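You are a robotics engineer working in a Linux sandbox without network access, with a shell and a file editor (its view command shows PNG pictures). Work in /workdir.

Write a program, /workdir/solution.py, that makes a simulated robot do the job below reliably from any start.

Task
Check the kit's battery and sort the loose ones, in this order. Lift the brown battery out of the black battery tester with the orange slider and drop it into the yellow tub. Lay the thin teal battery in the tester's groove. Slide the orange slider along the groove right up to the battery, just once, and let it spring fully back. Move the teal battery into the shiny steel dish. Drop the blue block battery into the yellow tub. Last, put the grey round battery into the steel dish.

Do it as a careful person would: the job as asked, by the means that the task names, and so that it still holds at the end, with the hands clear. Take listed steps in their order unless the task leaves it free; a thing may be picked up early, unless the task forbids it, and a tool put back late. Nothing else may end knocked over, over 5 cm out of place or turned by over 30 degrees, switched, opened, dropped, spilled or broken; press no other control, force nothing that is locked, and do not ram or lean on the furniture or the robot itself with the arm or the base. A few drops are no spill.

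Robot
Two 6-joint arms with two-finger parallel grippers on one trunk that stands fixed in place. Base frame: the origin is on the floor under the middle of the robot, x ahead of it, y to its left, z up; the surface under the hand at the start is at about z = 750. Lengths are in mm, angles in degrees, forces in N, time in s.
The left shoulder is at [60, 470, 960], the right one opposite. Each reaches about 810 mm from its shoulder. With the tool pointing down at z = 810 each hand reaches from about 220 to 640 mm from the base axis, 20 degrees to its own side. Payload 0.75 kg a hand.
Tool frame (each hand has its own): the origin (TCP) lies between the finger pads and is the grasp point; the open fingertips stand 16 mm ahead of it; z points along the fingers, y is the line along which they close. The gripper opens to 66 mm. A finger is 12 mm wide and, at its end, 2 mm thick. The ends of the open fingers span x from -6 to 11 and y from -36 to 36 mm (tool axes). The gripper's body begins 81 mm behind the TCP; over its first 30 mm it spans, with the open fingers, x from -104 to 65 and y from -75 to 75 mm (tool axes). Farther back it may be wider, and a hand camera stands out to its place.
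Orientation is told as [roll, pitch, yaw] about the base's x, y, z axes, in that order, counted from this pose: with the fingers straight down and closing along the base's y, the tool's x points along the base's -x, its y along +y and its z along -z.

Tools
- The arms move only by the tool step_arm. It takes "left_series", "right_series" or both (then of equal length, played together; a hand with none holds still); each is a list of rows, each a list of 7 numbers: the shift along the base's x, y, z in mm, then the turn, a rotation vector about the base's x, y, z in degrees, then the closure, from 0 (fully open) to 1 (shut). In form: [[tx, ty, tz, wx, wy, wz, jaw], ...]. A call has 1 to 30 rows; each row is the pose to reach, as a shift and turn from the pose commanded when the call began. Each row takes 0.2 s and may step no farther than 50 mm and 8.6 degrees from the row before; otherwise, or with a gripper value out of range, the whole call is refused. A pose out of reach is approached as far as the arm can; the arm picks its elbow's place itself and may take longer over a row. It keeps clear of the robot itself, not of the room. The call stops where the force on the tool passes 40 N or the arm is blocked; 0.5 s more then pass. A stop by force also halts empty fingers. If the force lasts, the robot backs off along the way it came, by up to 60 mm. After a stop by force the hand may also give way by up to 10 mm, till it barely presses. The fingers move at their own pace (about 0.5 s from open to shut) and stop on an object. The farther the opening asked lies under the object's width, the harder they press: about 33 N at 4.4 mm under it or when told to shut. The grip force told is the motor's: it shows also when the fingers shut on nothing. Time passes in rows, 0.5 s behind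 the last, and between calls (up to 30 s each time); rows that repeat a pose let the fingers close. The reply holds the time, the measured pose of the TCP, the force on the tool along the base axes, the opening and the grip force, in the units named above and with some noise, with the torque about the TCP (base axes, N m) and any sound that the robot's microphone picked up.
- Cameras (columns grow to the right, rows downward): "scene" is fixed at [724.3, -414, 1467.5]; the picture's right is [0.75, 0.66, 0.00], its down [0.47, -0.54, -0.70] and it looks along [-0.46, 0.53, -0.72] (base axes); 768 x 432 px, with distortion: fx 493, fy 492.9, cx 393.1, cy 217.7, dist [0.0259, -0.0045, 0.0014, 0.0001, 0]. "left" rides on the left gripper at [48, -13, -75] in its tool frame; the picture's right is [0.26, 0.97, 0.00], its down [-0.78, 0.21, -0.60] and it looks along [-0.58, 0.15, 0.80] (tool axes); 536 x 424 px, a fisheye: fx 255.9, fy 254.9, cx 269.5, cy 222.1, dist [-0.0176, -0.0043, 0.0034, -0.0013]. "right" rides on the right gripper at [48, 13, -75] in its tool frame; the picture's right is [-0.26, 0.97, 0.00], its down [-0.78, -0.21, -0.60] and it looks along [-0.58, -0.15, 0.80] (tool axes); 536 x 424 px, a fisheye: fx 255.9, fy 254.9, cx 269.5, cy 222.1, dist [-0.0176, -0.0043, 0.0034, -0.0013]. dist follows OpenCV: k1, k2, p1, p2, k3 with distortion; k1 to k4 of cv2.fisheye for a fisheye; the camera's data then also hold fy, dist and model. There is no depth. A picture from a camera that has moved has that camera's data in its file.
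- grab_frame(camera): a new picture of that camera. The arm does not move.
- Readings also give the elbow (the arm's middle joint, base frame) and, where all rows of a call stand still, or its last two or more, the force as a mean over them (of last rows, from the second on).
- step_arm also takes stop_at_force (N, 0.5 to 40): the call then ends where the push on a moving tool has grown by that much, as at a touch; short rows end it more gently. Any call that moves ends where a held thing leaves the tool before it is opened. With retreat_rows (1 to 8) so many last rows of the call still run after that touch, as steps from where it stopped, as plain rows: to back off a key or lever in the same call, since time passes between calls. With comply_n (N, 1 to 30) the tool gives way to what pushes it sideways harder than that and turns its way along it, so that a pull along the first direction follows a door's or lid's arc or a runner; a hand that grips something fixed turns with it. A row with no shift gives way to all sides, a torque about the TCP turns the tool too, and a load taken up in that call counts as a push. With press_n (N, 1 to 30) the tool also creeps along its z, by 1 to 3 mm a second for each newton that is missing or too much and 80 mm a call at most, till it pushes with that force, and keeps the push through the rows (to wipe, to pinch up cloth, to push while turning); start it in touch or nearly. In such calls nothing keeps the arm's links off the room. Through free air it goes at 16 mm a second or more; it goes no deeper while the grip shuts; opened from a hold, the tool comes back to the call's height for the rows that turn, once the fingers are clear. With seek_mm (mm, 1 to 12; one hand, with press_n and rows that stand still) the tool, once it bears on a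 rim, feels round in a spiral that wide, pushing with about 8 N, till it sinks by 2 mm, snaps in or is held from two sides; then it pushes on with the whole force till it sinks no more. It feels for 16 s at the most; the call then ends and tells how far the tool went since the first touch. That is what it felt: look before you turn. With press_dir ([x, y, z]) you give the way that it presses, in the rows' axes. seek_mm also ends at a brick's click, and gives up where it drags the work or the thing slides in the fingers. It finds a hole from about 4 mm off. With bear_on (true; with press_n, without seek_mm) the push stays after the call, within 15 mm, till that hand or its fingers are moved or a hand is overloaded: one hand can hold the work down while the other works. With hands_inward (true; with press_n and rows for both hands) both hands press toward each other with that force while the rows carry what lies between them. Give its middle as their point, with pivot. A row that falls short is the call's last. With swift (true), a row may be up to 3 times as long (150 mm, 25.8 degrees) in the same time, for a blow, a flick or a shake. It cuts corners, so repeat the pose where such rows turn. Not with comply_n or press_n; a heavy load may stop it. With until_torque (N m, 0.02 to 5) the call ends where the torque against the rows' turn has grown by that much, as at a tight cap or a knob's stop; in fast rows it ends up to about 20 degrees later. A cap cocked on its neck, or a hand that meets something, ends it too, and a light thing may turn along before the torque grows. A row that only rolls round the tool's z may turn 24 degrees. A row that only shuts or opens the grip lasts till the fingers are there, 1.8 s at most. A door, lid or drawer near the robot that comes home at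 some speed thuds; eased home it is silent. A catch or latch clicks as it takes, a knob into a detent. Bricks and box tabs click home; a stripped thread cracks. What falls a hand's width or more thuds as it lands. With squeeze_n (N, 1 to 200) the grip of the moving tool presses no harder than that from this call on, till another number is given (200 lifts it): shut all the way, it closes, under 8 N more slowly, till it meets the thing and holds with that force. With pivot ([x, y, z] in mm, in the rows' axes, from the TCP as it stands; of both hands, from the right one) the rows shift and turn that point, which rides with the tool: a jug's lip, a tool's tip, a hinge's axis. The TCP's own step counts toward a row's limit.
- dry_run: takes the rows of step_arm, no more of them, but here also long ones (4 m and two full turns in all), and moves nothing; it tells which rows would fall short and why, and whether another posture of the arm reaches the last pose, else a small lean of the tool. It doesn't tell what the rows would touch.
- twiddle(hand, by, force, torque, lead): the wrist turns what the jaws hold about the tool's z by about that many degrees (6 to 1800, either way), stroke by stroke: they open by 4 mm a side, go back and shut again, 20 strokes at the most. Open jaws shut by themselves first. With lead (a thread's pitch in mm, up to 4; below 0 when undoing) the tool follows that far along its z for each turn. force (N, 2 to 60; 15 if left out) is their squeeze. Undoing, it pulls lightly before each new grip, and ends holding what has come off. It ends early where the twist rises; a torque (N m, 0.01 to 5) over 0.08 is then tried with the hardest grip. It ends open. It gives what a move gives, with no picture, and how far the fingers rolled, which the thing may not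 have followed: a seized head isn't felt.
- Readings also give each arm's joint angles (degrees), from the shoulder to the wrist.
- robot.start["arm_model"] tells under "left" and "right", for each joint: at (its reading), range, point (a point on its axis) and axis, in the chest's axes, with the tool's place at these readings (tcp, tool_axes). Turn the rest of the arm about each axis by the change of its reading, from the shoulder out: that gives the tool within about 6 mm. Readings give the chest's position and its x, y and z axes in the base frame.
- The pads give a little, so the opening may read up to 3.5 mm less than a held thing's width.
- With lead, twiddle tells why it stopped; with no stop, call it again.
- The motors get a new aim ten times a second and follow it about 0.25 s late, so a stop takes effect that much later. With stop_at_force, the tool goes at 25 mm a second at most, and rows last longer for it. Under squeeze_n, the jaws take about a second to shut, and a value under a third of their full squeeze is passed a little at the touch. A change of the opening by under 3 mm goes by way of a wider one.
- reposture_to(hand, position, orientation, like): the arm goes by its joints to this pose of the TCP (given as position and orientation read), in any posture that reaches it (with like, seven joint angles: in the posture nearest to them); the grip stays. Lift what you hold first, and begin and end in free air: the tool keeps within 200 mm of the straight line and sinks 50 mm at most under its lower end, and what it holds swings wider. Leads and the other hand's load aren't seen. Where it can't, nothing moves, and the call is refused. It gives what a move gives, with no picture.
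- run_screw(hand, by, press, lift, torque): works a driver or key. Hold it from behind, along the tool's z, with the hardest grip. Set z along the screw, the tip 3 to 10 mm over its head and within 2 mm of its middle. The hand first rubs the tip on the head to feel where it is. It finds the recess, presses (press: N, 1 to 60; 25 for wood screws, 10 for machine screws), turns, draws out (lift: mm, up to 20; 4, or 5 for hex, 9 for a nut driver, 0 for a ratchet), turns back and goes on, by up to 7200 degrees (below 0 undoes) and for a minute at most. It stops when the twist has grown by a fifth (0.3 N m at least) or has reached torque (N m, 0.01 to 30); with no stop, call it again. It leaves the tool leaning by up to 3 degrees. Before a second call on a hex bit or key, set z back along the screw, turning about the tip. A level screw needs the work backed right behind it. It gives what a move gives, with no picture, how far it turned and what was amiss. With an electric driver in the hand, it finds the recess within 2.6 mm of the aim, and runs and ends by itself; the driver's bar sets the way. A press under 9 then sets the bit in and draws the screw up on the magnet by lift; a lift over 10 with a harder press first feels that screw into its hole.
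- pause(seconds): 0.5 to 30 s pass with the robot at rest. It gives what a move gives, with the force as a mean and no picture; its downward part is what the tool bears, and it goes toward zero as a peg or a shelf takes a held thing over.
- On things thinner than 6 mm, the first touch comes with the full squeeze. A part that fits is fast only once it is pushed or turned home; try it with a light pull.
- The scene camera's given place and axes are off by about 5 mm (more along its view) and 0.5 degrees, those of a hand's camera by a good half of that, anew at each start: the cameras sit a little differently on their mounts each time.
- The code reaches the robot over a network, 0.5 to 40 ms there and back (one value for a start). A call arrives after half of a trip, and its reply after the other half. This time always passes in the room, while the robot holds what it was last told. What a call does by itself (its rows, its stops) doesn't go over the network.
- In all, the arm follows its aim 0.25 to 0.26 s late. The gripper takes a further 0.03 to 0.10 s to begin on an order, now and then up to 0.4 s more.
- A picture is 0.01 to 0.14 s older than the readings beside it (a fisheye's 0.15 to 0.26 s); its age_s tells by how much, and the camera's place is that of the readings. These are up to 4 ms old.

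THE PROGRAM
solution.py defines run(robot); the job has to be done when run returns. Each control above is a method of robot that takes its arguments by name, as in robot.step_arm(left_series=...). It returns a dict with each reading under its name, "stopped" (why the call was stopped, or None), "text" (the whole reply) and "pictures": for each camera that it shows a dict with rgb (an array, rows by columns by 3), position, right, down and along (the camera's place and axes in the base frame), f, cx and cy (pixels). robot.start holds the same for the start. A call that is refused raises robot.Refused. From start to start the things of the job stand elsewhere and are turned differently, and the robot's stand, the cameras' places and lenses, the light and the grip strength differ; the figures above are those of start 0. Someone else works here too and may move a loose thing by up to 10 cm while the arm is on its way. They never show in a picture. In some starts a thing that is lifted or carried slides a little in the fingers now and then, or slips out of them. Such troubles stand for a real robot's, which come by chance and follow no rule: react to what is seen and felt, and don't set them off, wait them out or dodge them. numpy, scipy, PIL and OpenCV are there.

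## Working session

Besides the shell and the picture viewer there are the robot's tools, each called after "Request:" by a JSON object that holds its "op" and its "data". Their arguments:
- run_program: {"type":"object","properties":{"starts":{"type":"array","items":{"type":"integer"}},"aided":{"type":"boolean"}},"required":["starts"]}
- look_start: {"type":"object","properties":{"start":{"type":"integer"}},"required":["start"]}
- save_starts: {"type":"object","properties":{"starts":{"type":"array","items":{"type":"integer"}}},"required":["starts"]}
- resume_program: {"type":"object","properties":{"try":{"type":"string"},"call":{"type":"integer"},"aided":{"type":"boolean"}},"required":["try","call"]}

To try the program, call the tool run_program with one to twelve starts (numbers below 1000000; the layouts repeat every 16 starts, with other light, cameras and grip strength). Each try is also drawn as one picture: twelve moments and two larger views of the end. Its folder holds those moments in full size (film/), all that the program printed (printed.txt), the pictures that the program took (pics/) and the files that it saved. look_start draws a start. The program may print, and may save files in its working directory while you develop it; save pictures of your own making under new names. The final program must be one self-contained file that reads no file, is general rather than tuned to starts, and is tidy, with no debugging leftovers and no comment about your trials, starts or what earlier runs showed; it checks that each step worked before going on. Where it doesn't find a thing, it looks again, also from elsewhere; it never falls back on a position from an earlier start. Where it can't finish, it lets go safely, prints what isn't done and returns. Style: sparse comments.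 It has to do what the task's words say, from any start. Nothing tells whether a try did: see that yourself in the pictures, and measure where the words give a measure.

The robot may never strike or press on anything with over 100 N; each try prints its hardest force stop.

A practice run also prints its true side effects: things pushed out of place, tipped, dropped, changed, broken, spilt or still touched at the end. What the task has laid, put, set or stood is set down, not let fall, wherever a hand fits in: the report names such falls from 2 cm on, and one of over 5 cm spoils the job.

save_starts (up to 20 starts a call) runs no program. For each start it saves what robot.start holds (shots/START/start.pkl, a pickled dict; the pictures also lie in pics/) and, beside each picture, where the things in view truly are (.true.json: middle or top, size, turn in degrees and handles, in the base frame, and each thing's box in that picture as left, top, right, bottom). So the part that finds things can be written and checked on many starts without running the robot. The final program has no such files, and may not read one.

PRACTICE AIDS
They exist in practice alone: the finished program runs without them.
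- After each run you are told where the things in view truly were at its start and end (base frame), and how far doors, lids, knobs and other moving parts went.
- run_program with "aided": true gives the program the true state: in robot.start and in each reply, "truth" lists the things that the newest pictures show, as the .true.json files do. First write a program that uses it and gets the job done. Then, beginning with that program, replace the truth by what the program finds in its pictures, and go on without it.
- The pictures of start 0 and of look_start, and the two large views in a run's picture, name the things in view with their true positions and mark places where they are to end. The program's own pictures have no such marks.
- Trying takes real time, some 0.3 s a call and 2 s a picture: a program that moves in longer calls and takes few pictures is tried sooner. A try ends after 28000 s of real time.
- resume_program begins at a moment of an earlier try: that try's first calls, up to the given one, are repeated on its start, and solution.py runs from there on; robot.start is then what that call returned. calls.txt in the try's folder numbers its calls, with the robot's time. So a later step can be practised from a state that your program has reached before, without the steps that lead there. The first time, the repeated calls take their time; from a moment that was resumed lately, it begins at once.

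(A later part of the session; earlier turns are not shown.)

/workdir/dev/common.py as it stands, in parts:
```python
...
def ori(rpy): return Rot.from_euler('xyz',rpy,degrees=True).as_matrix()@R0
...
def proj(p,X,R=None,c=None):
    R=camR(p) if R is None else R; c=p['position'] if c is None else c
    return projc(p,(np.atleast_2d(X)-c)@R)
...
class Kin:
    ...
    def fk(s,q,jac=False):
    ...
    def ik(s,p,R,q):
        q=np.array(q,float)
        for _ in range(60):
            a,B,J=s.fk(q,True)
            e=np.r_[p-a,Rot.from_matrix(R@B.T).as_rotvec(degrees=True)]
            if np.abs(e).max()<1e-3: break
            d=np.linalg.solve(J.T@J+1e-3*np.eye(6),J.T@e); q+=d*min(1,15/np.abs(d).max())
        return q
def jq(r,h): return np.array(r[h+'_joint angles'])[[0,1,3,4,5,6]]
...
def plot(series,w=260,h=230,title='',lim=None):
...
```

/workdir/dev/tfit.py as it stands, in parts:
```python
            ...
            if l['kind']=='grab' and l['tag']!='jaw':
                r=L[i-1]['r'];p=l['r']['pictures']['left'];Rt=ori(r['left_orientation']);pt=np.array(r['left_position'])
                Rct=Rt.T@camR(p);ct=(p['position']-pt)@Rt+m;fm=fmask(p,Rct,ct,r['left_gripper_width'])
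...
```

View /tmp/a.png

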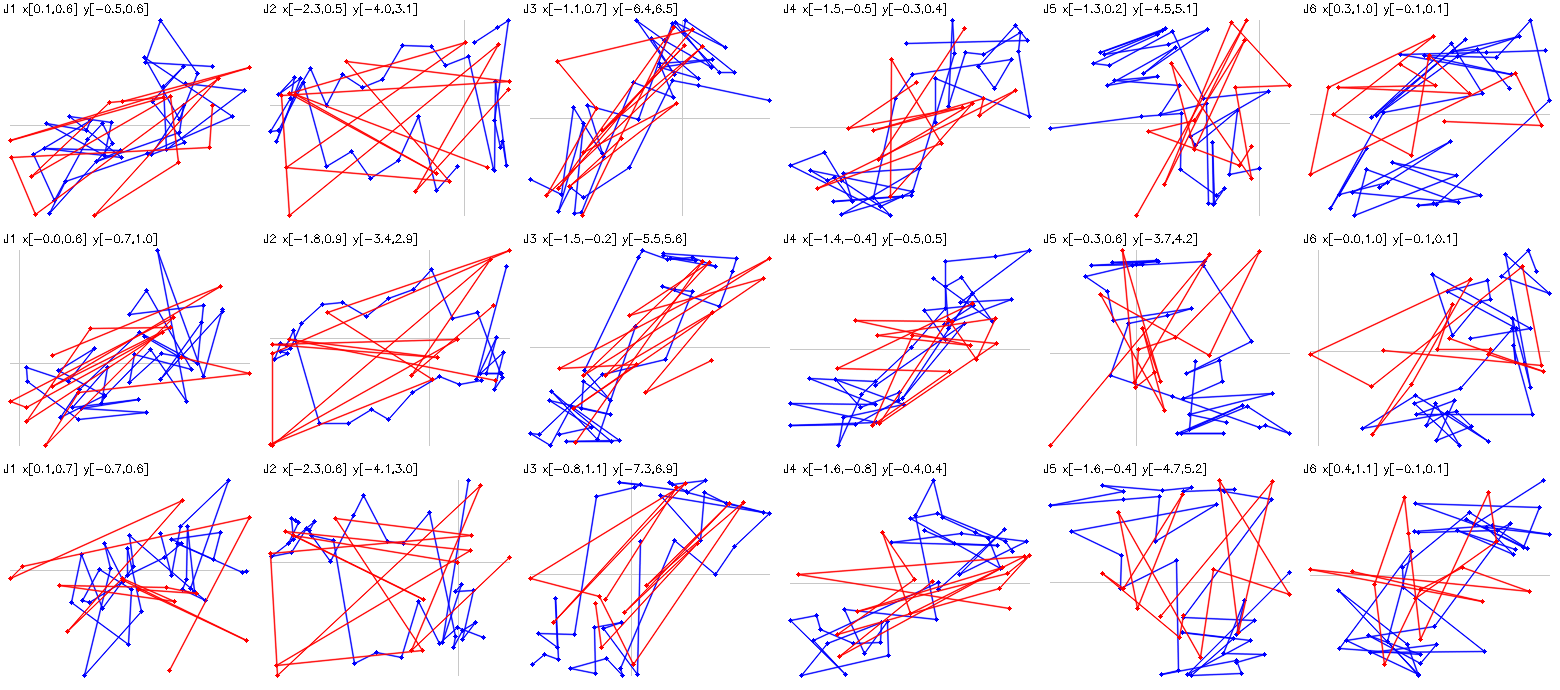

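```bash
cd /workdir; cat > /tmp/z.py <<'EOF'
import sys; sys.path.insert(0,'/workdir/dev')
from common import *
rows=[]
for s in(0,2,5):
    L=pickle.load(open(f'/workdir/runs/003_start{s}/log.pkl','rb'));st=L[0]['r'];K=Kin(st,'left')
    M=[l for l in L if l['kind']=='move' and l['h']=='left' and l['tag'] in('ramp','rand')]
    Q=np.array([K.ik(np.array(l['r']['left_position']),ori(l['r']['left_orientation']),jq(l['r'],'left')) for l in M])
    E=np.array([l['qc'] for l in M])-Q
    W=np.array([l['r']['left_ft_force']+l['r']['left_wrist_torque'] for l in M])
    if s==0: print(W[::4])
    for back in(0,100,200):
        T=[]
        for l,q,w in zip(M,Q,W):
            p,R,J=K.fk(q,True);m=w[3:]+np.cross(-R[:,2]*back/1000,w[:3])
            T.append(-(J[:3].T@w[:3]*.18/np.pi+J[3:].T@m))
        T=np.array(T)
        print(s,back,np.array([np.corrcoef(E[:,i],T[:,i])[0,1] for i in range(6)]),np.array([np.polyfit(E[:,i],T[:,i],1)[0] for i in range(6)]),T.min(0),T.max(0))
    rows.append(np.hstack([plot([(E[:35,i],T[:35,i]),(E[35:,i],T[35:,i])],title=f'J{i+1}') for i in range(3)]))
cv2.imwrite('/tmp/a.png',np.vstack(rows))
EOF
python3 /tmp/z.py
```

```text
[[  0.8    0.1    5.     0.24   0.28  -0.03]
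 [-10.5   16.1    0.4   -0.14  -0.23  -0.05]
 [-12.2   18.5   -0.8   -0.27  -0.36  -0.05]
 [  6.2   -9.5    2.4    0.25   0.3    0.02]
 [ 11.7  -16.9   -1.7    0.23   0.32   0.02]
 [  9.8  -14.    -6.3    0.     0.12   0.1 ]
 [ 14.4  -19.2   -4.     0.3    0.31   0.09]
 [  2.7   -3.    -6.    -0.27  -0.35  -0.1 ]
 [  3.6   -2.6   -1.3    0.22   0.05  -0.06]
 [ 13.5  -19.2   -5.3   -0.38  -0.11  -0.03]
 [  3.5   -6.5   -6.5   -0.16  -0.25  -0.05]
 [ 11.3  -14.5   -4.1   -0.25  -0.34  -0.02]
 [ -4.1    6.3    2.1   -0.23  -0.3    0.  ]]
0 0 [ 0.61  0.06  0.74  0.72 -0.23  0.47] [ 1.31  0.11  6.85  0.62 -2.09  0.15] [-0.54 -3.99 -6.36 -0.31 -4.54 -0.1 ] [0.63 3.08 6.49 0.38 5.11 0.09]
0 100 [ 0.65  0.81  0.76  0.77 -0.18  0.47] [ 1.42  1.26  4.49  0.48 -0.78  0.15] [-0.56 -3.96 -4.22 -0.22 -2.4  -0.1 ] [0.63 2.64 3.99 0.26 2.74 0.09]
0 200 [0.66 0.98 0.74 0.79 0.5  0.47] [1.54 2.41 2.12 0.35 0.52 0.15] [-0.59 -4.79 -2.15 -0.14 -0.44 -0.1 ] [0.63 2.7  1.66 0.16 0.43 0.09]
2 0 [ 0.55  0.16  0.81  0.76 -0.36  0.41] [ 1.26  0.24  9.44  0.76 -4.29  0.12] [-0.73 -3.44 -5.52 -0.47 -3.7  -0.11] [1.   2.85 5.58 0.49 4.19 0.12]
2 100 [ 0.58  0.89  0.82  0.82 -0.3   0.41] [ 1.35  1.41  6.31  0.58 -1.69  0.12] [-0.74 -3.75 -3.72 -0.31 -2.03 -0.11] [1.   2.7  3.52 0.32 2.3  0.12]
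2 200 [0.6  0.99 0.8  0.84 0.52 0.41] [1.44 2.58 3.18 0.39 0.91 0.12] [-0.74 -4.62 -2.01 -0.17 -0.45 -0.11] [1.   2.54 1.61 0.15 0.47 0.12]
5 0 [ 0.25 -0.28  0.68  0.64 -0.26  0.5 ] [ 0.55 -0.61  6.68  0.59 -3.31  0.14] [-0.74 -4.1  -7.27 -0.4  -4.65 -0.1 ] [0.84 2.82 6.9  0.44 5.16 0.09]
5 100 [ 0.32  0.69  0.69  0.72 -0.26  0.5 ] [ 0.71  0.97  4.4   0.48 -1.59  0.14] [-0.72 -3.92 -4.79 -0.26 -2.17 -0.1 ] [0.83 2.45 4.3  0.28 2.66 0.09]
5 200 [0.36 0.97 0.69 0.78 0.14 0.5 ] [0.87 2.54 2.11 0.38 0.14 0.14] [-0.71 -4.17 -2.36 -0.16 -0.35 -0.1 ] [0.83 2.71 1.71 0.16 0.36 0.09]
```

Request:
{"op": "save_starts", "data": {"starts": [16,17,18,19,20,21,22,23,24,25,26,27,28,29,30,31,32,33,34,35]}}

```text
shots/16: start.pkl, pics/000_scene.true.json, pics/000_right.true.json, pics/000_left.true.json
shots/17: start.pkl, pics/000_scene.true.json, pics/000_right.true.json, pics/000_left.true.json
shots/18: start.pkl, pics/000_scene.true.json, pics/000_right.true.json, pics/000_left.true.json
shots/19: start.pkl, pics/000_scene.true.json, pics/000_right.true.json, pics/000_left.true.json
shots/20: start.pkl, pics/000_scene.true.json, pics/000_right.true.json, pics/000_left.true.json
shots/21: start.pkl, pics/000_scene.true.json, pics/000_right.true.json, pics/000_left.true.json
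shots/22: start.pkl, pics/000_scene.true.json, pics/000_right.true.json, pics/000_left.true.json
shots/23: start.pkl, pics/000_scene.true.json, pics/000_right.true.json, pics/000_left.true.json
shots/24: start.pkl, pics/000_scene.true.json, pics/000_right.true.json, pics/000_left.true.json
shots/25: start.pkl, pics/000_scene.true.json, pics/000_right.true.json, pics/000_left.true.json
shots/26: start.pkl, pics/000_scene.true.json, pics/000_right.true.json, pics/000_left.true.json
shots/27: start.pkl, pics/000_scene.true.json, pics/000_right.true.json, pics/000_left.true.json
shots/28: start.pkl, pics/000_scene.true.json, pics/000_right.true.json, pics/000_left.true.json
shots/29: start.pkl, pics/000_scene.true.json, pics/000_right.true.json, pics/000_left.true.json
shots/30: start.pkl, pics/000_scene.true.json, pics/000_right.true.json, pics/000_left.true.json
shots/31: start.pkl, pics/000_scene.true.json, pics/000_right.true.json, pics/000_left.true.json
shots/32: start.pkl, pics/000_scene.true.json, pics/000_right.true.json, pics/000_left.true.json
shots/33: start.pkl, pics/000_scene.true.json, pics/000_right.true.json, pics/000_left.true.json
shots/34: start.pkl, pics/000_scene.true.json, pics/000_right.true.json, pics/000_left.true.json
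shots/35: start.pkl, pics/000_scene.true.json, pics/000_right.true.json, pics/000_left.true.json
```

Request:
{"op": "save_starts", "data": {"starts": [36,37,38,39,40,41,42,43,44,45,46,47,48,49,50,51,52,53,54,55]}}

```text
shots/36: start.pkl, pics/000_scene.true.json, pics/000_right.true.json, pics/000_left.true.json
shots/37: start.pkl, pics/000_scene.true.json, pics/000_right.true.json, pics/000_left.true.json
shots/38: start.pkl, pics/000_scene.true.json, pics/000_right.true.json, pics/000_left.true.json
shots/39: start.pkl, pics/000_scene.true.json, pics/000_right.true.json, pics/000_left.true.json
shots/40: start.pkl, pics/000_scene.true.json, pics/000_right.true.json, pics/000_left.true.json
shots/41: start.pkl, pics/000_scene.true.json, pics/000_right.true.json, pics/000_left.true.json
shots/42: start.pkl, pics/000_scene.true.json, pics/000_right.true.json, pics/000_left.true.json
shots/43: start.pkl, pics/000_scene.true.json, pics/000_right.true.json, pics/000_left.true.json
shots/44: start.pkl, pics/000_scene.true.json, pics/000_right.true.json, pics/000_left.true.json
shots/45: start.pkl, pics/000_scene.true.json, pics/000_right.true.json, pics/000_left.true.json
shots/46: start.pkl, pics/000_scene.true.json, pics/000_right.true.json, pics/000_left.true.json
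shots/47: start.pkl, pics/000_scene.true.json, pics/000_right.true.json, pics/000_left.true.json
shots/48: start.pkl, pics/000_scene.true.json, pics/000_right.true.json, pics/000_left.true.json
shots/49: start.pkl, pics/000_scene.true.json, pics/000_right.true.json, pics/000_left.true.json
shots/50: start.pkl, pics/000_scene.true.json, pics/000_right.true.json, pics/000_left.true.json
shots/51: start.pkl, pics/000_scene.true.json, pics/000_right.true.json, pics/000_left.true.json
shots/52: start.pkl, pics/000_scene.true.json, pics/000_right.true.json, pics/000_left.true.json
shots/53: start.pkl, pics/000_scene.true.json, pics/000_right.true.json, pics/000_left.true.json
shots/54: start.pkl, pics/000_scene.true.json, pics/000_right.true.json, pics/000_left.true.json
shots/55: start.pkl, pics/000_scene.true.json, pics/000_right.true.json, pics/000_left.true.json
```

```bash
cd /workdir; cat >> dev/common.py <<'EOF'
def truth(s):
    th={}
    for c in('scene','left','right'):
        for t in json.load(open(f'/workdir/shots/{s}/pics/000_{c}.true.json'))['things']:
            n=t['name'];p=t.get('centre',t.get('top'))
            k={'tester groove':'tester','spent battery tub':'tub','steel parts dish':'dish','block battery':'block','rechargeable battery':'grey'}.get(n)
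            if n=='triple-a battery' and p[0]>480:k='teal'
            if n=='double-a battery' and p[2]>768:k='brown'
            if k: th[k]=(np.array(p),t['yaw'])
    if s>=16: th={**truth(s%16),**th}
    return th
def start(s): return pickle.load(open(f'/workdir/shots/{s}/start.pkl','rb'))
EOF
cat > /tmp/z.py <<'EOF'
import sys; sys.path.insert(0,'/workdir/dev')
from common import *
ims=[]
for s in range(56):
    p=start(s)['pictures']['scene'];th=truth(s)
    xx,yy=np.meshgrid(np.arange(200,680,2.4),np.arange(-260,420,3.4),indexing='ij')
    if s>=16:
        t0=truth(s%16)
        assert all(np.abs(th[k][0]-t0[k][0]).max()<2 for k in t0),s
    uv=proj(p,np.c_[xx.ravel(),yy.ravel(),755+0*xx.ravel()]).astype(np.float32)
    im=cv2.remap(p['rgb'][...,::-1],uv[:,0].reshape(xx.shape),uv[:,1].reshape(xx.shape),cv2.INTER_LINEAR)
    cv2.putText(im,str(s),(2,14),0,.5,(0,255,0),1);ims.append(im)
cv2.imwrite('/tmp/a.png',np.vstack([np.hstack(ims[i:i+8]) for i in range(0,56,8)]))
EOF
python3 /tmp/z.py
```

```text
(no output)
```

View /tmp/a.png

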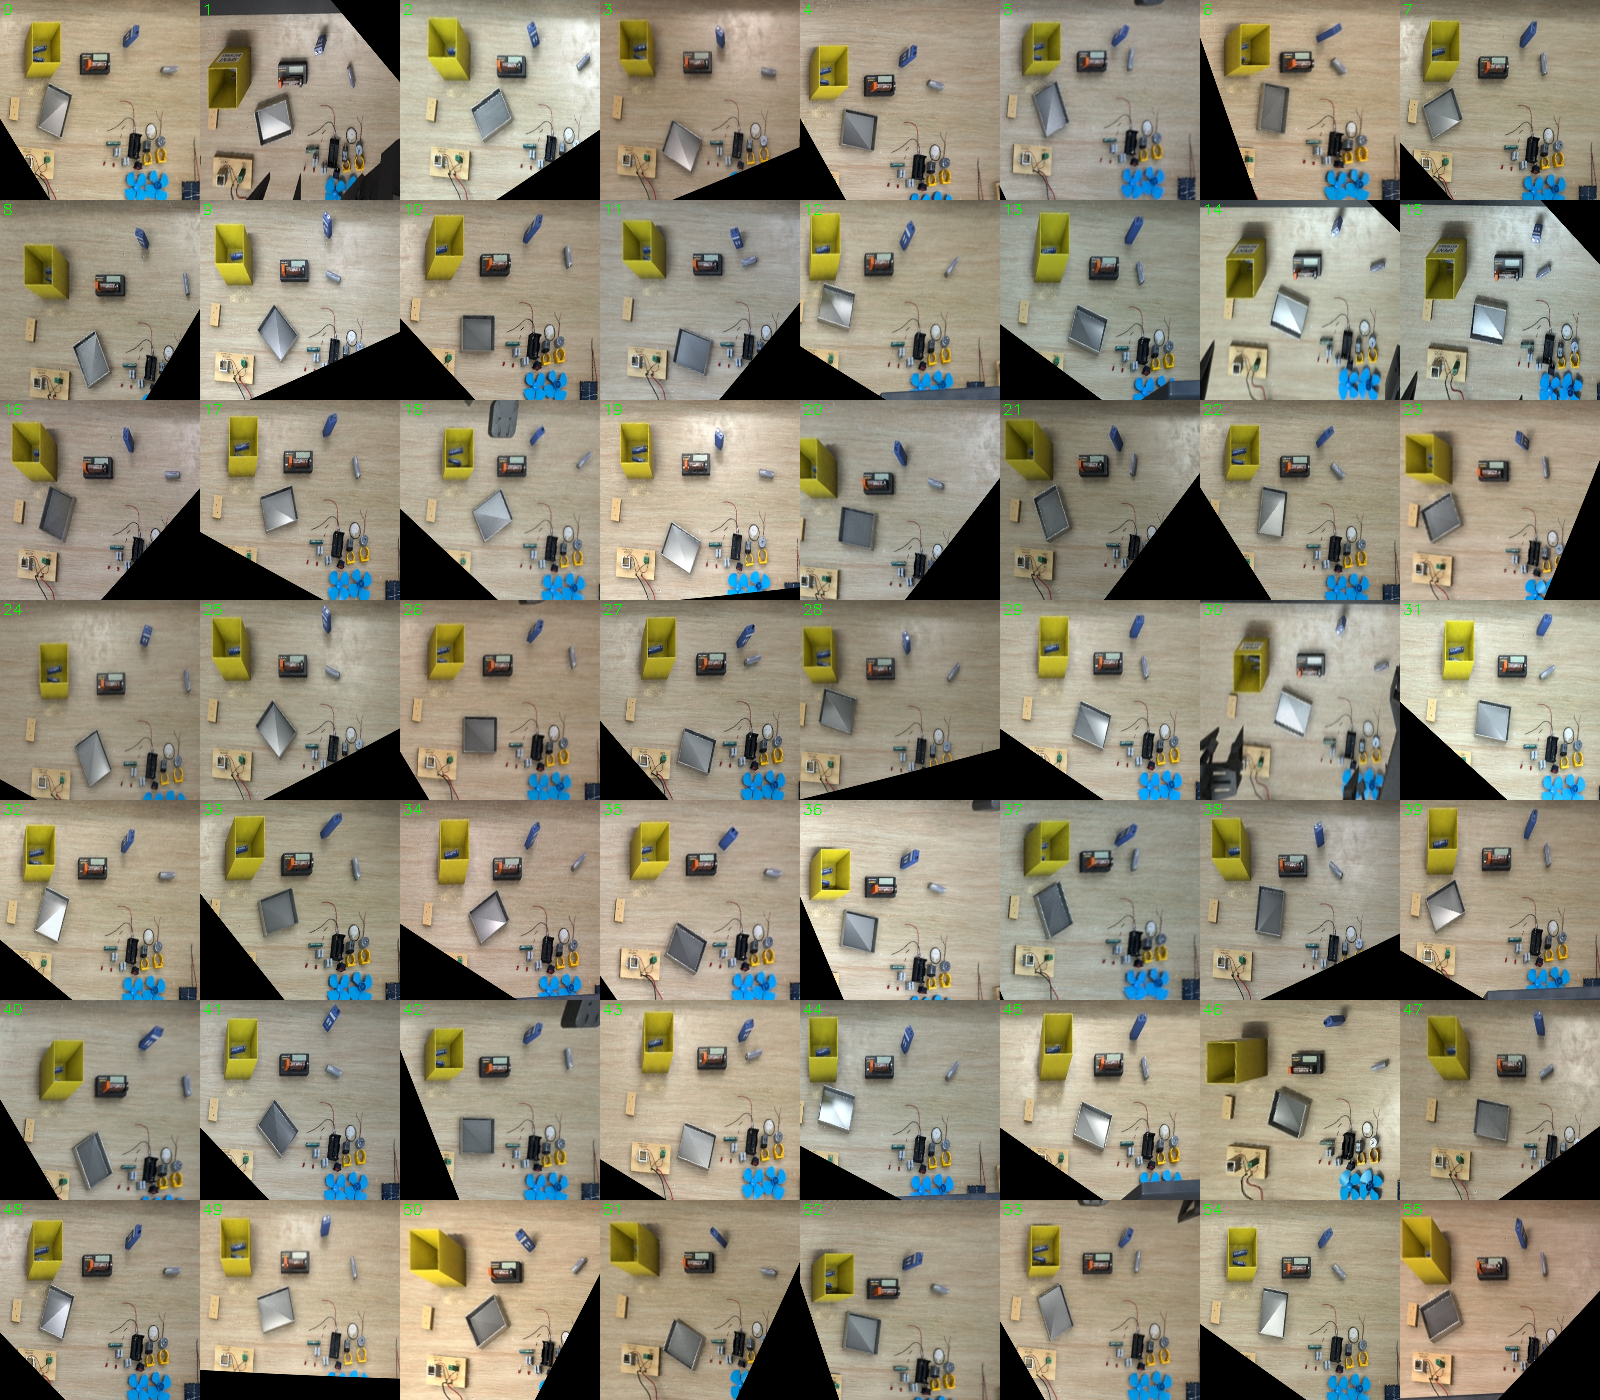

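```bash
cd /workdir; ls dev; cat > /tmp/z.py <<'EOF'
import sys; sys.path.insert(0,'/workdir/dev')
from common import *
S=[1,14,15,30,46,0,2,3,19,21,37,55]
rows=[]
for name,r in(('teal',16),('grey',16),('block',20),('tester',32)):
    ims=[]
    for s in S:
        p=start(s)['pictures']['scene'];th=truth(s)
        xx,yy=np.meshgrid(np.arange(250,600,4.),np.arange(-200,350,4.));uv=proj(p,np.c_[xx.ravel(),yy.ravel(),750+0*xx.ravel()]).astype(int)
        uv=uv[(uv[:,0]>=0)&(uv[:,0]<768)&(uv[:,1]>=0)&(uv[:,1]<432)]
        wood=np.median(p['rgb'][uv[:,1],uv[:,0]],0)
        if name=='teal':print(s,wood)
        u=proj(p,th[name][0])[0]
        c=cv2.getRectSubPix(p['rgb'],(2*r,2*r),tuple(u)).astype(np.float32)/wood*np.array([180,160,135])
        ims.append(cv2.resize(np.clip(c,0,255).astype(np.uint8)[...,::-1].copy(),(132,132),interpolation=cv2.INTER_CUBIC))
    rows.append(np.hstack(ims))
cv2.imwrite('/tmp/a.png',np.vstack(rows))
EOF
python3 /tmp/z.py
```

```text
common.py
fing.py
tfit.py
1 [166. 153. 136.]
14 [184. 185. 166.]
15 [164. 170. 159.]
30 [178. 174. 158.]
46 [175. 164. 135.]
0 [184. 167. 136.]
2 [200. 197. 174.]
3 [157. 140. 117.]
19 [206. 192. 168.]
21 [127. 123. 105.]
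37 [149. 150. 135.]
55 [173. 147. 122.]
```

View /tmp/a.png

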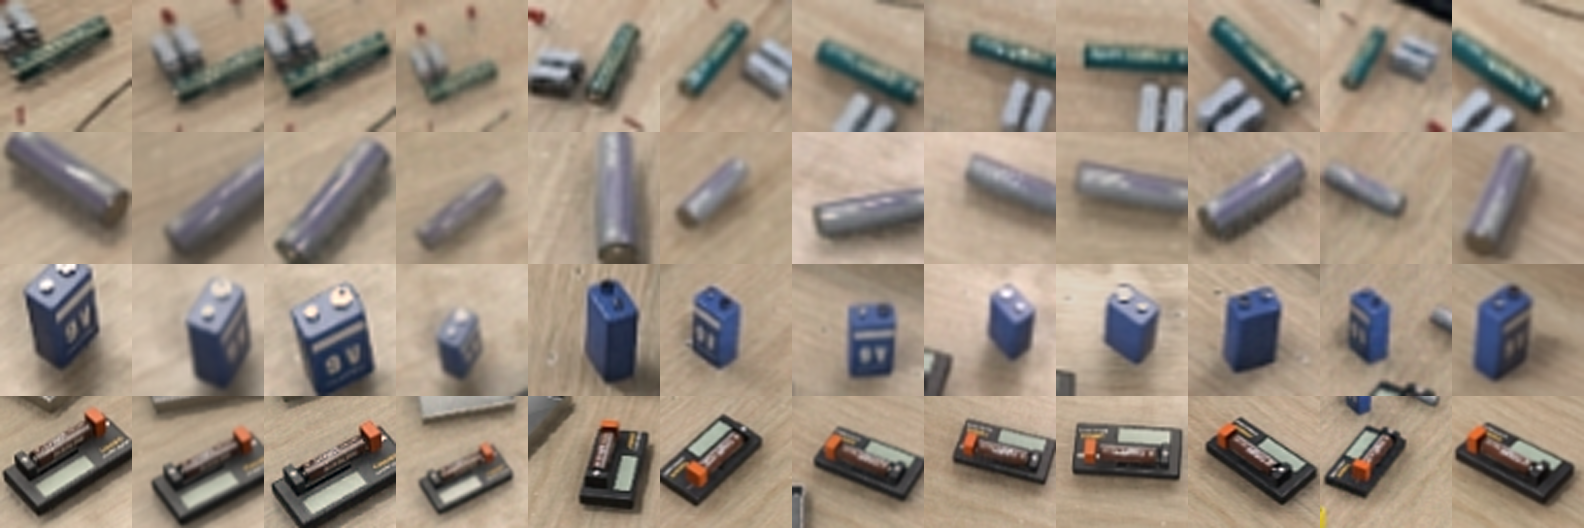

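```bash
mkdir -p /workdir/src; cd /workdir; cat > src/a_geometry.py <<'EOF'
"""Check the kit's battery in the tester and sort the loose batteries.

The arms are soft and their readings are off by degrees, so each hand is first
calibrated on the tester, and every grasp and set-down is steered by the hand's
own camera.  Lengths are in mm, angles in degrees, poses are 4 x 4 matrices.
"""
import itertools
from functools import cached_property

import cv2
import numpy as np
from scipy.optimize import least_squares
from scipy.spatial.transform import Rotation

BENCH = 750.0
WORK_AREA = ((170, 700), (-450, 520))
UP = np.array([0.0, 0.0, 1.0])
FINGERS_DOWN = np.diag([-1.0, 1.0, -1.0, 1.0])


class Trouble(Exception):
    """The job cannot go on."""


# ---------------------------------------------------------------- geometry

def unit(v):
    return v / (np.linalg.norm(v, axis=-1, keepdims=True) + 1e-12)


def ramp(x, low, high):
    return np.clip((x - low) / (high - low), 0, 1)


def wrap(angle, period=360):
    return (angle + period / 2) % period - period / 2


def frame(place=(0, 0, 0), turn=(0, 0, 0)):
    pose = np.eye(4)
    pose[:3, :3] = cv2.Rodrigues(np.radians(np.array(turn, float)))[0]
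    pose[:3, 3] = place
    return pose


def spin(x=0, y=0, z=0):
    return frame(turn=(x, y, z))


def shift(x=0, y=0, z=0):
    return frame((x, y, z))


def inverse(pose):
    back = np.eye(4)
    back[:3, :3] = pose[:3, :3].T
    back[:3, 3] = -pose[:3, :3].T @ pose[:3, 3]
    return back


def apply(pose, points):
    return np.asarray(points) @ pose[:3, :3].T + pose[:3, 3]


def turn_of(pose):
    return Rotation.from_matrix(pose[:3, :3]).as_rotvec(degrees=True)


def difference(goal, pose):
    """The shift and the turn that lead from pose to goal, in their common axes."""
    return np.r_[goal[:3, 3] - pose[:3, 3], turn_of(goal @ inverse(pose))]


def moved(pose, step):
    result = spin(*step[3:]) @ pose
    result[:3, 3] = pose[:3, 3] + step[:3]
    return result


def heading(pose):
    return np.degrees(np.arctan2(pose[1, 0], pose[0, 0]))


def gap(a, b):
    return np.hypot(*(a[:2, 3] - b[:2, 3]))


def corners(low, high, radius=0.0):
    """The corners of a box, rounded off by the radius."""
    low, high = np.array(low, float), np.array(high, float)
    around = unit(np.array([d for d in itertools.product((0, 1), repeat=3) if any(d)], float))
    reach = (high - low) / 2 - radius + radius * (around if radius else around[:1])
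    signs = np.array(list(itertools.product((-1, 1), repeat=3)))
    return ((low + high) / 2 + signs[:, None] * reach).reshape(-1, 3)


def along(start, end, spacing, inset=0.0):
    """Points on a line, and the line's direction at each."""
    start, end = np.array(start, float), np.array(end, float)
    length = np.linalg.norm(end - start)
    count = max(1, int((length - 2 * inset) / spacing))
    at = inset + (np.arange(count) + 0.5) / count * (length - 2 * inset)
    way = (end - start) / length
    return start + at[:, None] * way, np.tile(way, (count, 1))


def silhouette(points, eye):
    """Those corners of a convex body that form its outline as seen from the eye."""
    rays = points - eye
    ahead = unit(unit(rays).mean(0))
    side = unit(np.cross(ahead, (0.31, 0.53, 0.07)))
    flat = rays @ np.array([side, np.cross(ahead, side)]).T / np.maximum(rays @ ahead, 1e-3)[:, None]
    return points[cv2.convexHull(np.float32(1000 * flat), returnPoints=False).ravel()]


def outline(points, eye, spacing):
    ring = silhouette(points, eye)
    sides = [along(a, b, spacing, 0.7) for a, b in zip(ring, np.roll(ring, -1, 0))
             if np.linalg.norm(b - a) > 4]
    return np.vstack([s[0] for s in sides]), np.vstack([s[1] for s in sides])


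def behind(points, eye, low, high):
    """Which points a box hides from the eye."""
    rays = eye - points + 1e-9
    a, b = (np.array(low) - points) / rays, (np.array(high) - points) / rays
    enter, leave = np.minimum(a, b).max(1), np.maximum(a, b).min(1)
    return (enter < leave) & (leave > 0)


def box_distance(points, low, high):
    beyond = np.maximum(np.array(low) - points, points - np.array(high))
    return np.linalg.norm(np.maximum(beyond, 0), axis=1) + np.minimum(beyond.max(1), 0)


EOF
cat > src/b_shapes.py <<'EOF'
# ------------------------------------------------------------------ shapes
# parts:  convex bodies by colour, with the width of the ring that sets them off
# edges:  (colour, points, directions, a point inside) as seen from an eye
# solids: boxes to keep clear of

class Block:
    period = 180

    def __init__(self, colour, size, radius=1.0):
        self.colour, self.size = colour, np.array(size, float)
        self.rest = self.size[2] / 2
        self.body = corners(-self.size / 2, self.size / 2, radius)
        self.parts = [(colour, self.body, 6)]
        self.solids = [(-self.size / 2, self.size / 2)]

    def edges(self, eye):
        return [(self.colour, *outline(self.body, eye, 1.5), np.zeros(3))]


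class Cell(Block):
    """A round battery that lies along its x axis."""

    def __init__(self, colour, length, diameter):
        super().__init__(colour, (length, diameter, diameter))
        self.half = length / 2 - 0.8
        self.body = np.array([(x, self.rest * np.cos(a), self.rest * np.sin(a))
                              for x in (-self.half, self.half) for a in np.arange(12) * np.pi / 6])
        self.parts = [(colour, self.body, 5)]

    def edges(self, eye):
        facing = np.arctan2(eye[2], eye[1])
        spread = np.arccos(min(1, self.rest / np.hypot(eye[1], eye[2])))
        found = []
        for a in (facing - spread, facing + spread):
            rim = self.rest * np.array([0, np.cos(a), np.sin(a)])
            found.append(along(rim - (self.half, 0, 0), rim + (self.half, 0, 0), 1.5, 1))
        a = facing + np.linspace(-0.75, 0.75, 9) * spread
        for x in (-self.half, self.half):
            found.append((np.c_[x + 0 * a, self.rest * np.cos(a), self.rest * np.sin(a)],
                          np.c_[0 * a, -np.sin(a), np.cos(a)]))
        return [(self.colour, *edge, np.zeros(3)) for edge in found]


class Bin(Block):
    """An open box."""

    def __init__(self, colour, size, wall):
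        super().__init__(colour, size, 0)
        self.period = 90 if size[0] == size[1] else 180
        self.parts = [(colour, self.body, 9)]
        x, y, z = self.size / 2
        self.floor = wall - z
        self.solids = [((-x, -y, -z), (wall - x, y, z)), ((x - wall, -y, -z), (x, y, z)),
                       ((-x, -y, -z), (x, wall - y, z)), ((-x, y - wall, -z), (x, y, z))]

    def edges(self, eye):
        return [(self.colour, *outline(self.body, eye, 3), np.zeros(3))]


class Tester:
    """Its origin is the middle of the groove's floor; x runs from the slider to the post."""
    period = 360
    rest = 14.0
    size = np.array([96.0, 48.0, 32.0])
    base = ((-49, -14, -14), (47, 34, 0))
    slider = ((-38.3, -8.15, 0.5), (-28.3, 8.15, 18.3))
    post = ((28.7, -9.5, 0), (36.5, 9.5, 13.6))
    load = ((-26, -8, 0), (26, 8, 15))
    rail_top = 3.0
    display = np.array([(x, y, 0.36) for x in (-10.2, 36.2) for y in (15.4, 29.63)])
    housing = corners(*base, 2.1)
    knob = corners(*slider, 1.8)
    body = np.vstack([housing, knob])
    parts = [('dark', housing, 6), ('pale', display, 3), ('orange', knob, 4)]
    solids = [base, slider, post]

    def edges(self, eye):
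        found = []
        for colour, body, spacing, screens in (
                ('pale', self.display, 1.5, (self.post, self.load, self.slider)),
                ('dark', self.housing, 2.5, (self.post, self.load, self.slider)),
                ('orange', self.knob, 1.0, (self.load,))):
            points, ways = outline(body, eye, spacing)
            keep = points[:, 2] > -7
            for low, high in screens:
                keep &= ~behind(points, eye, np.array(low) - 1, np.array(high) + 1)
            found.append((colour, points[keep], ways[keep], body.mean(0)))
        return found


class Fingers:
    """The two fingers at an opening, in the tool's frame."""
    tip = np.array([2.6, 0.0, 16.5])
    wedge = np.array([(7.4, 0, 16.6), (7.4, 2.9, 16.6), (-2.15, 0, 16.6), (-2.15, 2.9, 16.6),
                      (20, 5, -45), (20, 29, -45), (-26, 6, -52), (-26, 30, -52)])
    knuckle = np.array([(x, y, z) for y in (5, 28) for x, z in
                        ((14, -22), (26, -30), (32, -38), (32, -72), (-30, -72), (-26, -52))])

    def __init__(self, opening):
        self.sides = [lambda points, s=s: (np.array(points) + (0, opening / 2, 0)) * (1, s, 1)
                      for s in (-1, 1)]
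        self.bodies = [side(body) for side in self.sides for body in (self.wedge, self.knuckle)]

    def edges(self, eye):
        lines = (((7.42, 2.87, 16.6), (12.3, 13.1, -7.4)), ((7.42, 0, 16.6), (-2.14, 0, 16.6)),
                 ((-2.14, 0, 16.6), (-12.7, 2.9, -13.4)))
        return [('dark', *along(*side(line), 1.3, 1.8), side((2, 4, 0)))
                for side in self.sides for line in lines]


TESTER = Tester()
TUB = Bin('yellow', (90, 90, 70), 2)
DISH = Bin('steel', (110, 85, 16), 1.5)
SHAPES = {
    'tester': [TESTER],
    'tub': [TUB],
    'dish': [DISH],
    'brown battery': [Cell('brown', 50.5, 14.4)],
    'teal battery': [Cell('teal', 44.5, 10.5)],
    'grey battery': [Cell('grey', 50.5, 14.4)],
    'block battery': [Block('blue', size) for size in ((26.5, 17.5, 46), (46, 26.5, 17.5), (46, 17.5, 26.5))],
}


class Thing:
    def __init__(self, shape, pose, score=1.0):
        self.shape, self.pose, self.score = shape, pose, score


EOF
cat > src/c_vision.py <<'EOF'
# ------------------------------------------------------------------ vision

# Colours as soft limits (from no to yes) on the logarithms of red / green,
# blue / green and brightness, all taken relative to the wood of the bench.
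COLOURS = {
    'dark': (('light', -0.3, -0.7),),
    'pale': (('light', -0.6, -0.3),),
    'orange': (('red', 0.2, 0.4), ('blue', -0.05, -0.25), ('light', -1.2, -0.9)),
    'yellow': (('blue', -0.3, -0.6), ('red', 0.3, 0.2), ('red', -0.45, -0.3)),
    'steel': (('blue', 0.03, 0.1), ('blue', 0.45, 0.3), ('red', -0.35, -0.25), ('light', -1.4, -1.0)),
    'brown': (('red', 0.04, 0.18), ('blue', -0.3, -0.15), ('light', -0.1, -0.3)),
    'teal': (('red', -0.15, -0.32), ('blue', -0.25, -0.12), ('blue', 0.42, 0.3), ('light', 0.0, -0.25)),
    'grey': (('blue', 0.07, 0.18), ('blue', 0.55, 0.4), ('red', -0.2, -0.1), ('light', -0.9, -0.6)),
    'blue': (('blue', 0.27, 0.45), ('red', -1.2, -0.9)),
}
# Mixes of red, green and blue that step down across a colour's border.
CONTRASTS = {
    'dark': (-0.33, -0.33, -0.33), 'pale': (0.33, 0.33, 0.33), 'orange': (1, -0.5, -0.5),
    'yellow': (0.5, 0.5, -1), 'steel': (-1, 0, 1), 'brown': (2, -2, 0), 'teal': (-1.5, 0.6, 0.6),
    'grey': (-0.5, -1, 1.5), 'blue': (-0.6, -0.6, 1),
}


def pick_out(image, pixels):
    pixels = np.float32(pixels)
    return cv2.remap(image, pixels[..., 0], pixels[..., 1], cv2.INTER_LINEAR)


def camera_pose(picture):
    left, _, right = np.linalg.svd(np.array([picture[k] for k in ('right', 'down', 'along')], float).T)
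    pose = frame(picture['position'])
    pose[:3, :3] = left @ right
    return pose


class View:
    """A picture, the camera's pose, and which pixels show the room."""

    def __init__(self, picture, pose):
        self.lens, self.pose = picture, pose
        self.raw = cv2.GaussianBlur(np.float32(picture['rgb']), (0, 0), 0.6)
        self.seen = np.zeros(self.raw.shape[:2], np.float32)
        self.seen[3:-3, 3:-3] = 1
        if picture.get('model') == 'fisheye':
            rows, columns = np.indices(self.seen.shape)
            self.seen[np.hypot(columns - picture['cx'], rows - picture['cy']) > picture['f']] = 0
        self.maps = {}

    def project(self, points):
        x, y, z = np.moveaxis(apply(inverse(self.pose), points), -1, 0)
        k = list(self.lens.get('dist', ())) + [0] * 5
        if self.lens.get('model') == 'fisheye':
            r = np.hypot(x, y) + 1e-9
            t = np.minimum(np.arctan2(r, z), 1.6)
            scale = t * np.polyval([k[3], k[2], k[1], k[0], 1], t * t) / r
            u, v = x * scale, y * scale
        else:
            a, b = np.clip([x, y] / np.maximum(z, 1), -1.5, 1.5)
            r = a * a + b * b
            scale = np.polyval([k[4], k[1], k[0], 1], r)
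            u = a * scale + 2 * k[2] * a * b + k[3] * (r + 2 * a * a)
            v = b * scale + 2 * k[3] * a * b + k[2] * (r + 2 * b * b)
        return np.stack([self.lens['f'] * u + self.lens['cx'],
                         self.lens.get('fy', self.lens['f']) * v + self.lens['cy']], -1)

    def cover(self, body, margin):
        """The pixels that a convex body covers."""
        ring = silhouette(body, self.pose[:3, 3])
        steps = np.linspace(0, 1, 8, endpoint=False)[:, None]
        border = ring[:, None] + (np.roll(ring, -1, 0) - ring)[:, None] * steps
        mask = np.zeros(self.seen.shape, np.uint8)
        cv2.fillPoly(mask, [np.int32(np.round(self.project(border.reshape(-1, 3))))], 1)
        return cv2.dilate(mask, np.ones((2 * margin + 1,) * 2, np.uint8)) > 0

    def hide(self, body, margin=3):
        self.seen[self.cover(body, margin)] = 0

    def grid(self, middle, reach, step):
        """The pixels of a level square of points around the middle."""
        ticks = np.arange(-(reach // step), reach // step + 1) * step
        x, y = np.meshgrid(ticks, ticks)
        return self.project(np.stack([x, y, 0 * x], -1) + middle)

    @cached_property
    def balanced(self):
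        x, y = np.meshgrid(*(np.arange(*span, 6.0) for span in WORK_AREA))
        pixels = self.project(np.stack([x, y, 0 * x + BENCH], -1))
        area = np.abs(np.linalg.det(np.stack(np.gradient(pixels, axis=(0, 1)), -1)))
        weight = (area * pick_out(self.seen, pixels)).ravel()
        samples = pick_out(self.raw, pixels).reshape(-1, 3) + 8
        weight *= (samples.mean(1) > 70) & (samples[:, 2] > 0.55 * samples[:, 1])
        if weight.sum() == 0:
            return self.raw / 170
        chosen = np.searchsorted(np.cumsum(weight), np.linspace(0.001, 0.999, 999) * weight.sum())
        level = samples[chosen].mean(1, keepdims=True)
        wood = np.median(samples[chosen] / level, 0) * np.median(level)
        return np.float32((self.raw + 8) / wood)

    @cached_property
    def hues(self):
        red, green, blue = np.moveaxis(np.log(self.balanced + 1e-3), -1, 0)
        return {'red': red - green, 'blue': blue - green, 'light': np.log(self.balanced.mean(2) + 1e-3)}

    def colour(self, name):
        if name not in self.maps:
            self.maps[name] = np.prod([ramp(self.hues[k], no, yes) for k, no, yes in COLOURS[name]], 0)
        return self.maps[name]

    def match(self, shape, near, reach, headings=None):
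        """The best fit by colour of a shape that stands level within reach of a point."""
        near = np.array(near, float)
        eye = self.pose[:3, 3] - near
        step = max(1.0, min(shape.size[:2]) / 30)
        if headings is None:
            headings = np.arange(0, shape.period, 7.5)

        def shadow(body, angle):
            points = apply(spin(z=angle), body)
            stretch = eye[2] / np.maximum(eye[2] - points[:, 2:], 0.3 * eye[2])
            return (eye[:2] + (points[:, :2] - eye[:2]) * stretch) / step

        half = int(max(np.abs(shadow(shape.body, a)).max() for a in headings) + 10 / step)
        span = int(reach / step)
        pixels = self.grid(near, (half + span + 0.5) * step, step)
        seen = pick_out(self.seen, pixels)
        layers = [pick_out(self.colour(part[0]), pixels) * seen for part in shape.parts]
        best = Thing(shape, frame(near), -1.0)
        for angle in headings:
            score = 0
            for layer, (_, body, ring) in zip(layers, shape.parts):
                inside = np.zeros((2 * half + 1,) * 2, np.uint8)
                hull = cv2.convexHull(np.int32(np.round(16 * (shadow(body, angle) + half))))
                cv2.fillConvexPoly(inside, hull, 1, shift=4)
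                away = cv2.distanceTransform(1 - inside, cv2.DIST_L2, 3) * step
                for sign, mask in ((1, inside), (-1, (away > step) & (away <= ring + step))):
                    mask = np.float32(mask) / max(1, mask.sum())
                    shown = cv2.matchTemplate(seen, mask, cv2.TM_CCORR)
                    score += sign * cv2.matchTemplate(layer, mask, cv2.TM_CCORR) / np.maximum(shown, 0.65)
            score = score / len(layers)
            row, column = np.unravel_index(score.argmax(), score.shape)
            if score[row, column] > best.score:
                place = near + (step * (column - span), step * (row - span), 0)
                best = Thing(shape, frame(place, (0, 0, angle)), float(score[row, column]))
        return best

    def candidates(self, shape, middle, reach, floor=BENCH):
        """Matches at the likeliest patches of a shape's colour, the best first."""
        step = 3.0
        centre = np.r_[middle[:2], floor + shape.rest]
        pixels = self.grid(centre, reach, step)
        colour, body, _ = shape.parts[-1]
        layer = pick_out(self.colour(colour) * self.seen, pixels)
        scale = np.ptp(body, axis=0)[:2].min() / step
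        blobs = cv2.GaussianBlur(layer, (0, 0), 0.35 * scale) - cv2.GaussianBlur(layer, (0, 0), 1.2 * scale)
        found = []
        for _ in range(10):
            row, column = np.unravel_index(blobs.argmax(), blobs.shape)
            if blobs[row, column] < 0.06:
                break
            place = centre + (step * (column - len(blobs) // 2), step * (row - len(blobs) // 2), 0)
            cv2.circle(blobs, (int(column), int(row)), int(max(shape.size[:2]) / 2 / step), 0, -1)
            if all(low < value < high for value, (low, high) in zip(place, WORK_AREA)):
                found.append(self.match(shape, place, max(shape.size[:2]) / 2))
        return sorted(found, key=lambda thing: -thing.score)

    def trace(self, shape, pose, reach):
        """The shape's visible edge points, and where the picture has them."""
        found = []
        offsets = np.arange(-reach - 1, reach + 1.1, 0.5)
        for colour, points, ways, inner in shape.edges(apply(inverse(pose), self.pose[:3, 3])):
            if len(points) == 0:
                continue
            pixels = self.project(apply(pose, points))
            normals = unit(self.project(apply(pose, points + 0.1 * ways)) - pixels)[:, ::-1] * (1, -1)
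            normals *= np.sign(((pixels - self.project(apply(pose, inner))) * normals).sum(1))[:, None]
            lines = pixels[:, None] + offsets[:, None] * normals[:, None]
            profile = pick_out(self.balanced, lines) @ np.float32(CONTRASTS[colour])
            drop = (profile[:, :-2] - profile[:, 2:]) * (pick_out(self.seen, lines)[:, 1:-1] > 0.99)
            k = 1 + (drop * (1 - 0.5 * (offsets[1:-1] / reach) ** 2))[:, 1:-1].argmax(1)
            before, peak, after = (drop[np.arange(len(k)), k + i] for i in (-1, 0, 1))
            fine = np.clip((before - after) / np.minimum(2 * (before - 2 * peak + after), -1e-6), -1, 1)
            spots = pixels + (offsets[k + 1] + fine / 2)[:, None] * normals
            shown = pick_out(self.seen, pixels[None])[0] > 0.99
            found.append([a[shown] for a in (points, spots, normals, ramp(peak, 0.015, 0.05))])
        return [np.concatenate(column) for column in zip(*found)]

    def refine(self, shape, start, doubt, reaches=(7, 5, 3, 2, 2)):
        """Fits a pose to the picture's edges; doubt is its leeway along and about its own axes.

        The score is the share of the visible outline that lies on an edge.
        """
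        step, share = np.zeros(6), 0.0
        prior = 1 / np.array(doubt, float) ** 2
        for reach in reaches:
            points, spots, normals, strength = self.trace(shape, start @ frame(step[:3], step[3:]), reach)
            if strength.sum() < 10:
                return Thing(shape, start, 0.0)

            def misses(s):
                return ((self.project(apply(start @ frame(s[:3], s[3:]), points)) - spots) * normals).sum(1)

            for _ in range(3):
                miss = misses(step)
                slopes = np.array([misses(step + e) - miss for e in 1e-3 * np.eye(6)]) * 1e3
                weight = strength / (1 + (miss / max(0.5, reach / 3)) ** 2)
                step = step - np.linalg.solve(slopes * weight @ slopes.T + np.diag(prior),
                                              slopes @ (weight * miss) + prior * step)
            share = np.mean(strength * (np.abs(misses(step)) < 1.2))
        return Thing(shape, start @ frame(step[:3], step[3:]), share)


EOF
cat > dev/load.py <<'EOF'
import glob,sys,types
sys.path.insert(0,'/workdir/dev')
S=types.ModuleType('S')
for f in sorted(glob.glob('/workdir/src/*.py')): exec(compile(open(f).read(),f,'exec'),S.__dict__)
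from common import np,cv2,pickle,json,truth,start,zoom,plot,Rot
NAMES={'tester':'tester','tub':'tub','dish':'dish','teal':'teal battery','grey':'grey battery','block':'block battery','brown':'brown battery'}
EOF
cat > dev/scene_test.py <<'EOF'
from load import *
import time
names=sys.argv[1].split(',') if len(sys.argv)>1 else ['tester','tub','dish','teal','grey','block','brown']
res={n:[] for n in names};t0=time.time()
for s in range(56):
    p=start(s)['pictures']['scene'];th=truth(s);v=S.View(p,S.camera_pose(p))
    for n in names:
        sh=S.SHAPES[NAMES[n]][0];c=v.candidates(sh,(435,35),500,floor=764 if n=='brown' else 750)
        pos,yaw=th[n]
        if n=='tester':yaw+=180
        good=[t for t in c if np.hypot(*(t.pose[:2,3]-pos[:2]))<22];bad=[t for t in c if np.hypot(*(t.pose[:2,3]-pos[:2]))>=35]
        g=good[0] if good else None
        res[n].append((s,g.score if g else -1,bad[0].score if bad else 0,*(g.pose[:2,3]-pos[:2] if g else(0,0)),S.wrap(S.heading(g.pose)-yaw,sh.period) if g else 0,*(bad[0].pose[:2,3] if bad else (0,0))))
print(time.time()-t0)
for n in names:
    A=np.array(res[n]);print(n,'score',np.percentile(A[:,1],[0,10,50,100]),'false',np.percentile(A[:,2],[50,90,100]),'err sd',A[:,3:6].std(0),'max',np.abs(A[:,3:6]).max(0))
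    for a in A[np.argsort(A[:,1]-A[:,2])[:3]]: print('    ',a)
EOF
cd dev; python3 scene_test.py
```

```text
Traceback (most recent call last):
  File "/workdir/dev/scene_test.py", line 8, in <module>
    sh=S.SHAPES[NAMES[n]][0];c=v.candidates(sh,(435,35),500,floor=764 if n=='brown' else 750)
                               ~~~~~~~~~~~~^^^^^^^^^^^^^^^^^^^^^^^^^^^^^^^^^^^^^^^^^^^^^^^^^^
  File "/workdir/src/c_vision.py", line 163, in candidates
    found.append(self.match(shape, place, max(shape.size[:2]) / 2))
                 ~~~~~~~~~~^^^^^^^^^^^^^^^^^^^^^^^^^^^^^^^^^^^^^^^
  File "/workdir/src/c_vision.py", line 137, in match
    shown = cv2.matchTemplate(seen, mask, cv2.TM_CCORR)
cv2.error: OpenCV(4.12.0) /io/opencv/modules/imgproc/src/templmatch.cpp:1168: error: (-215:Assertion failed) (depth == CV_8U || depth == CV_32F) && type == _templ.type() && _img.dims() <= 2 in function 'matchTemplate'
```

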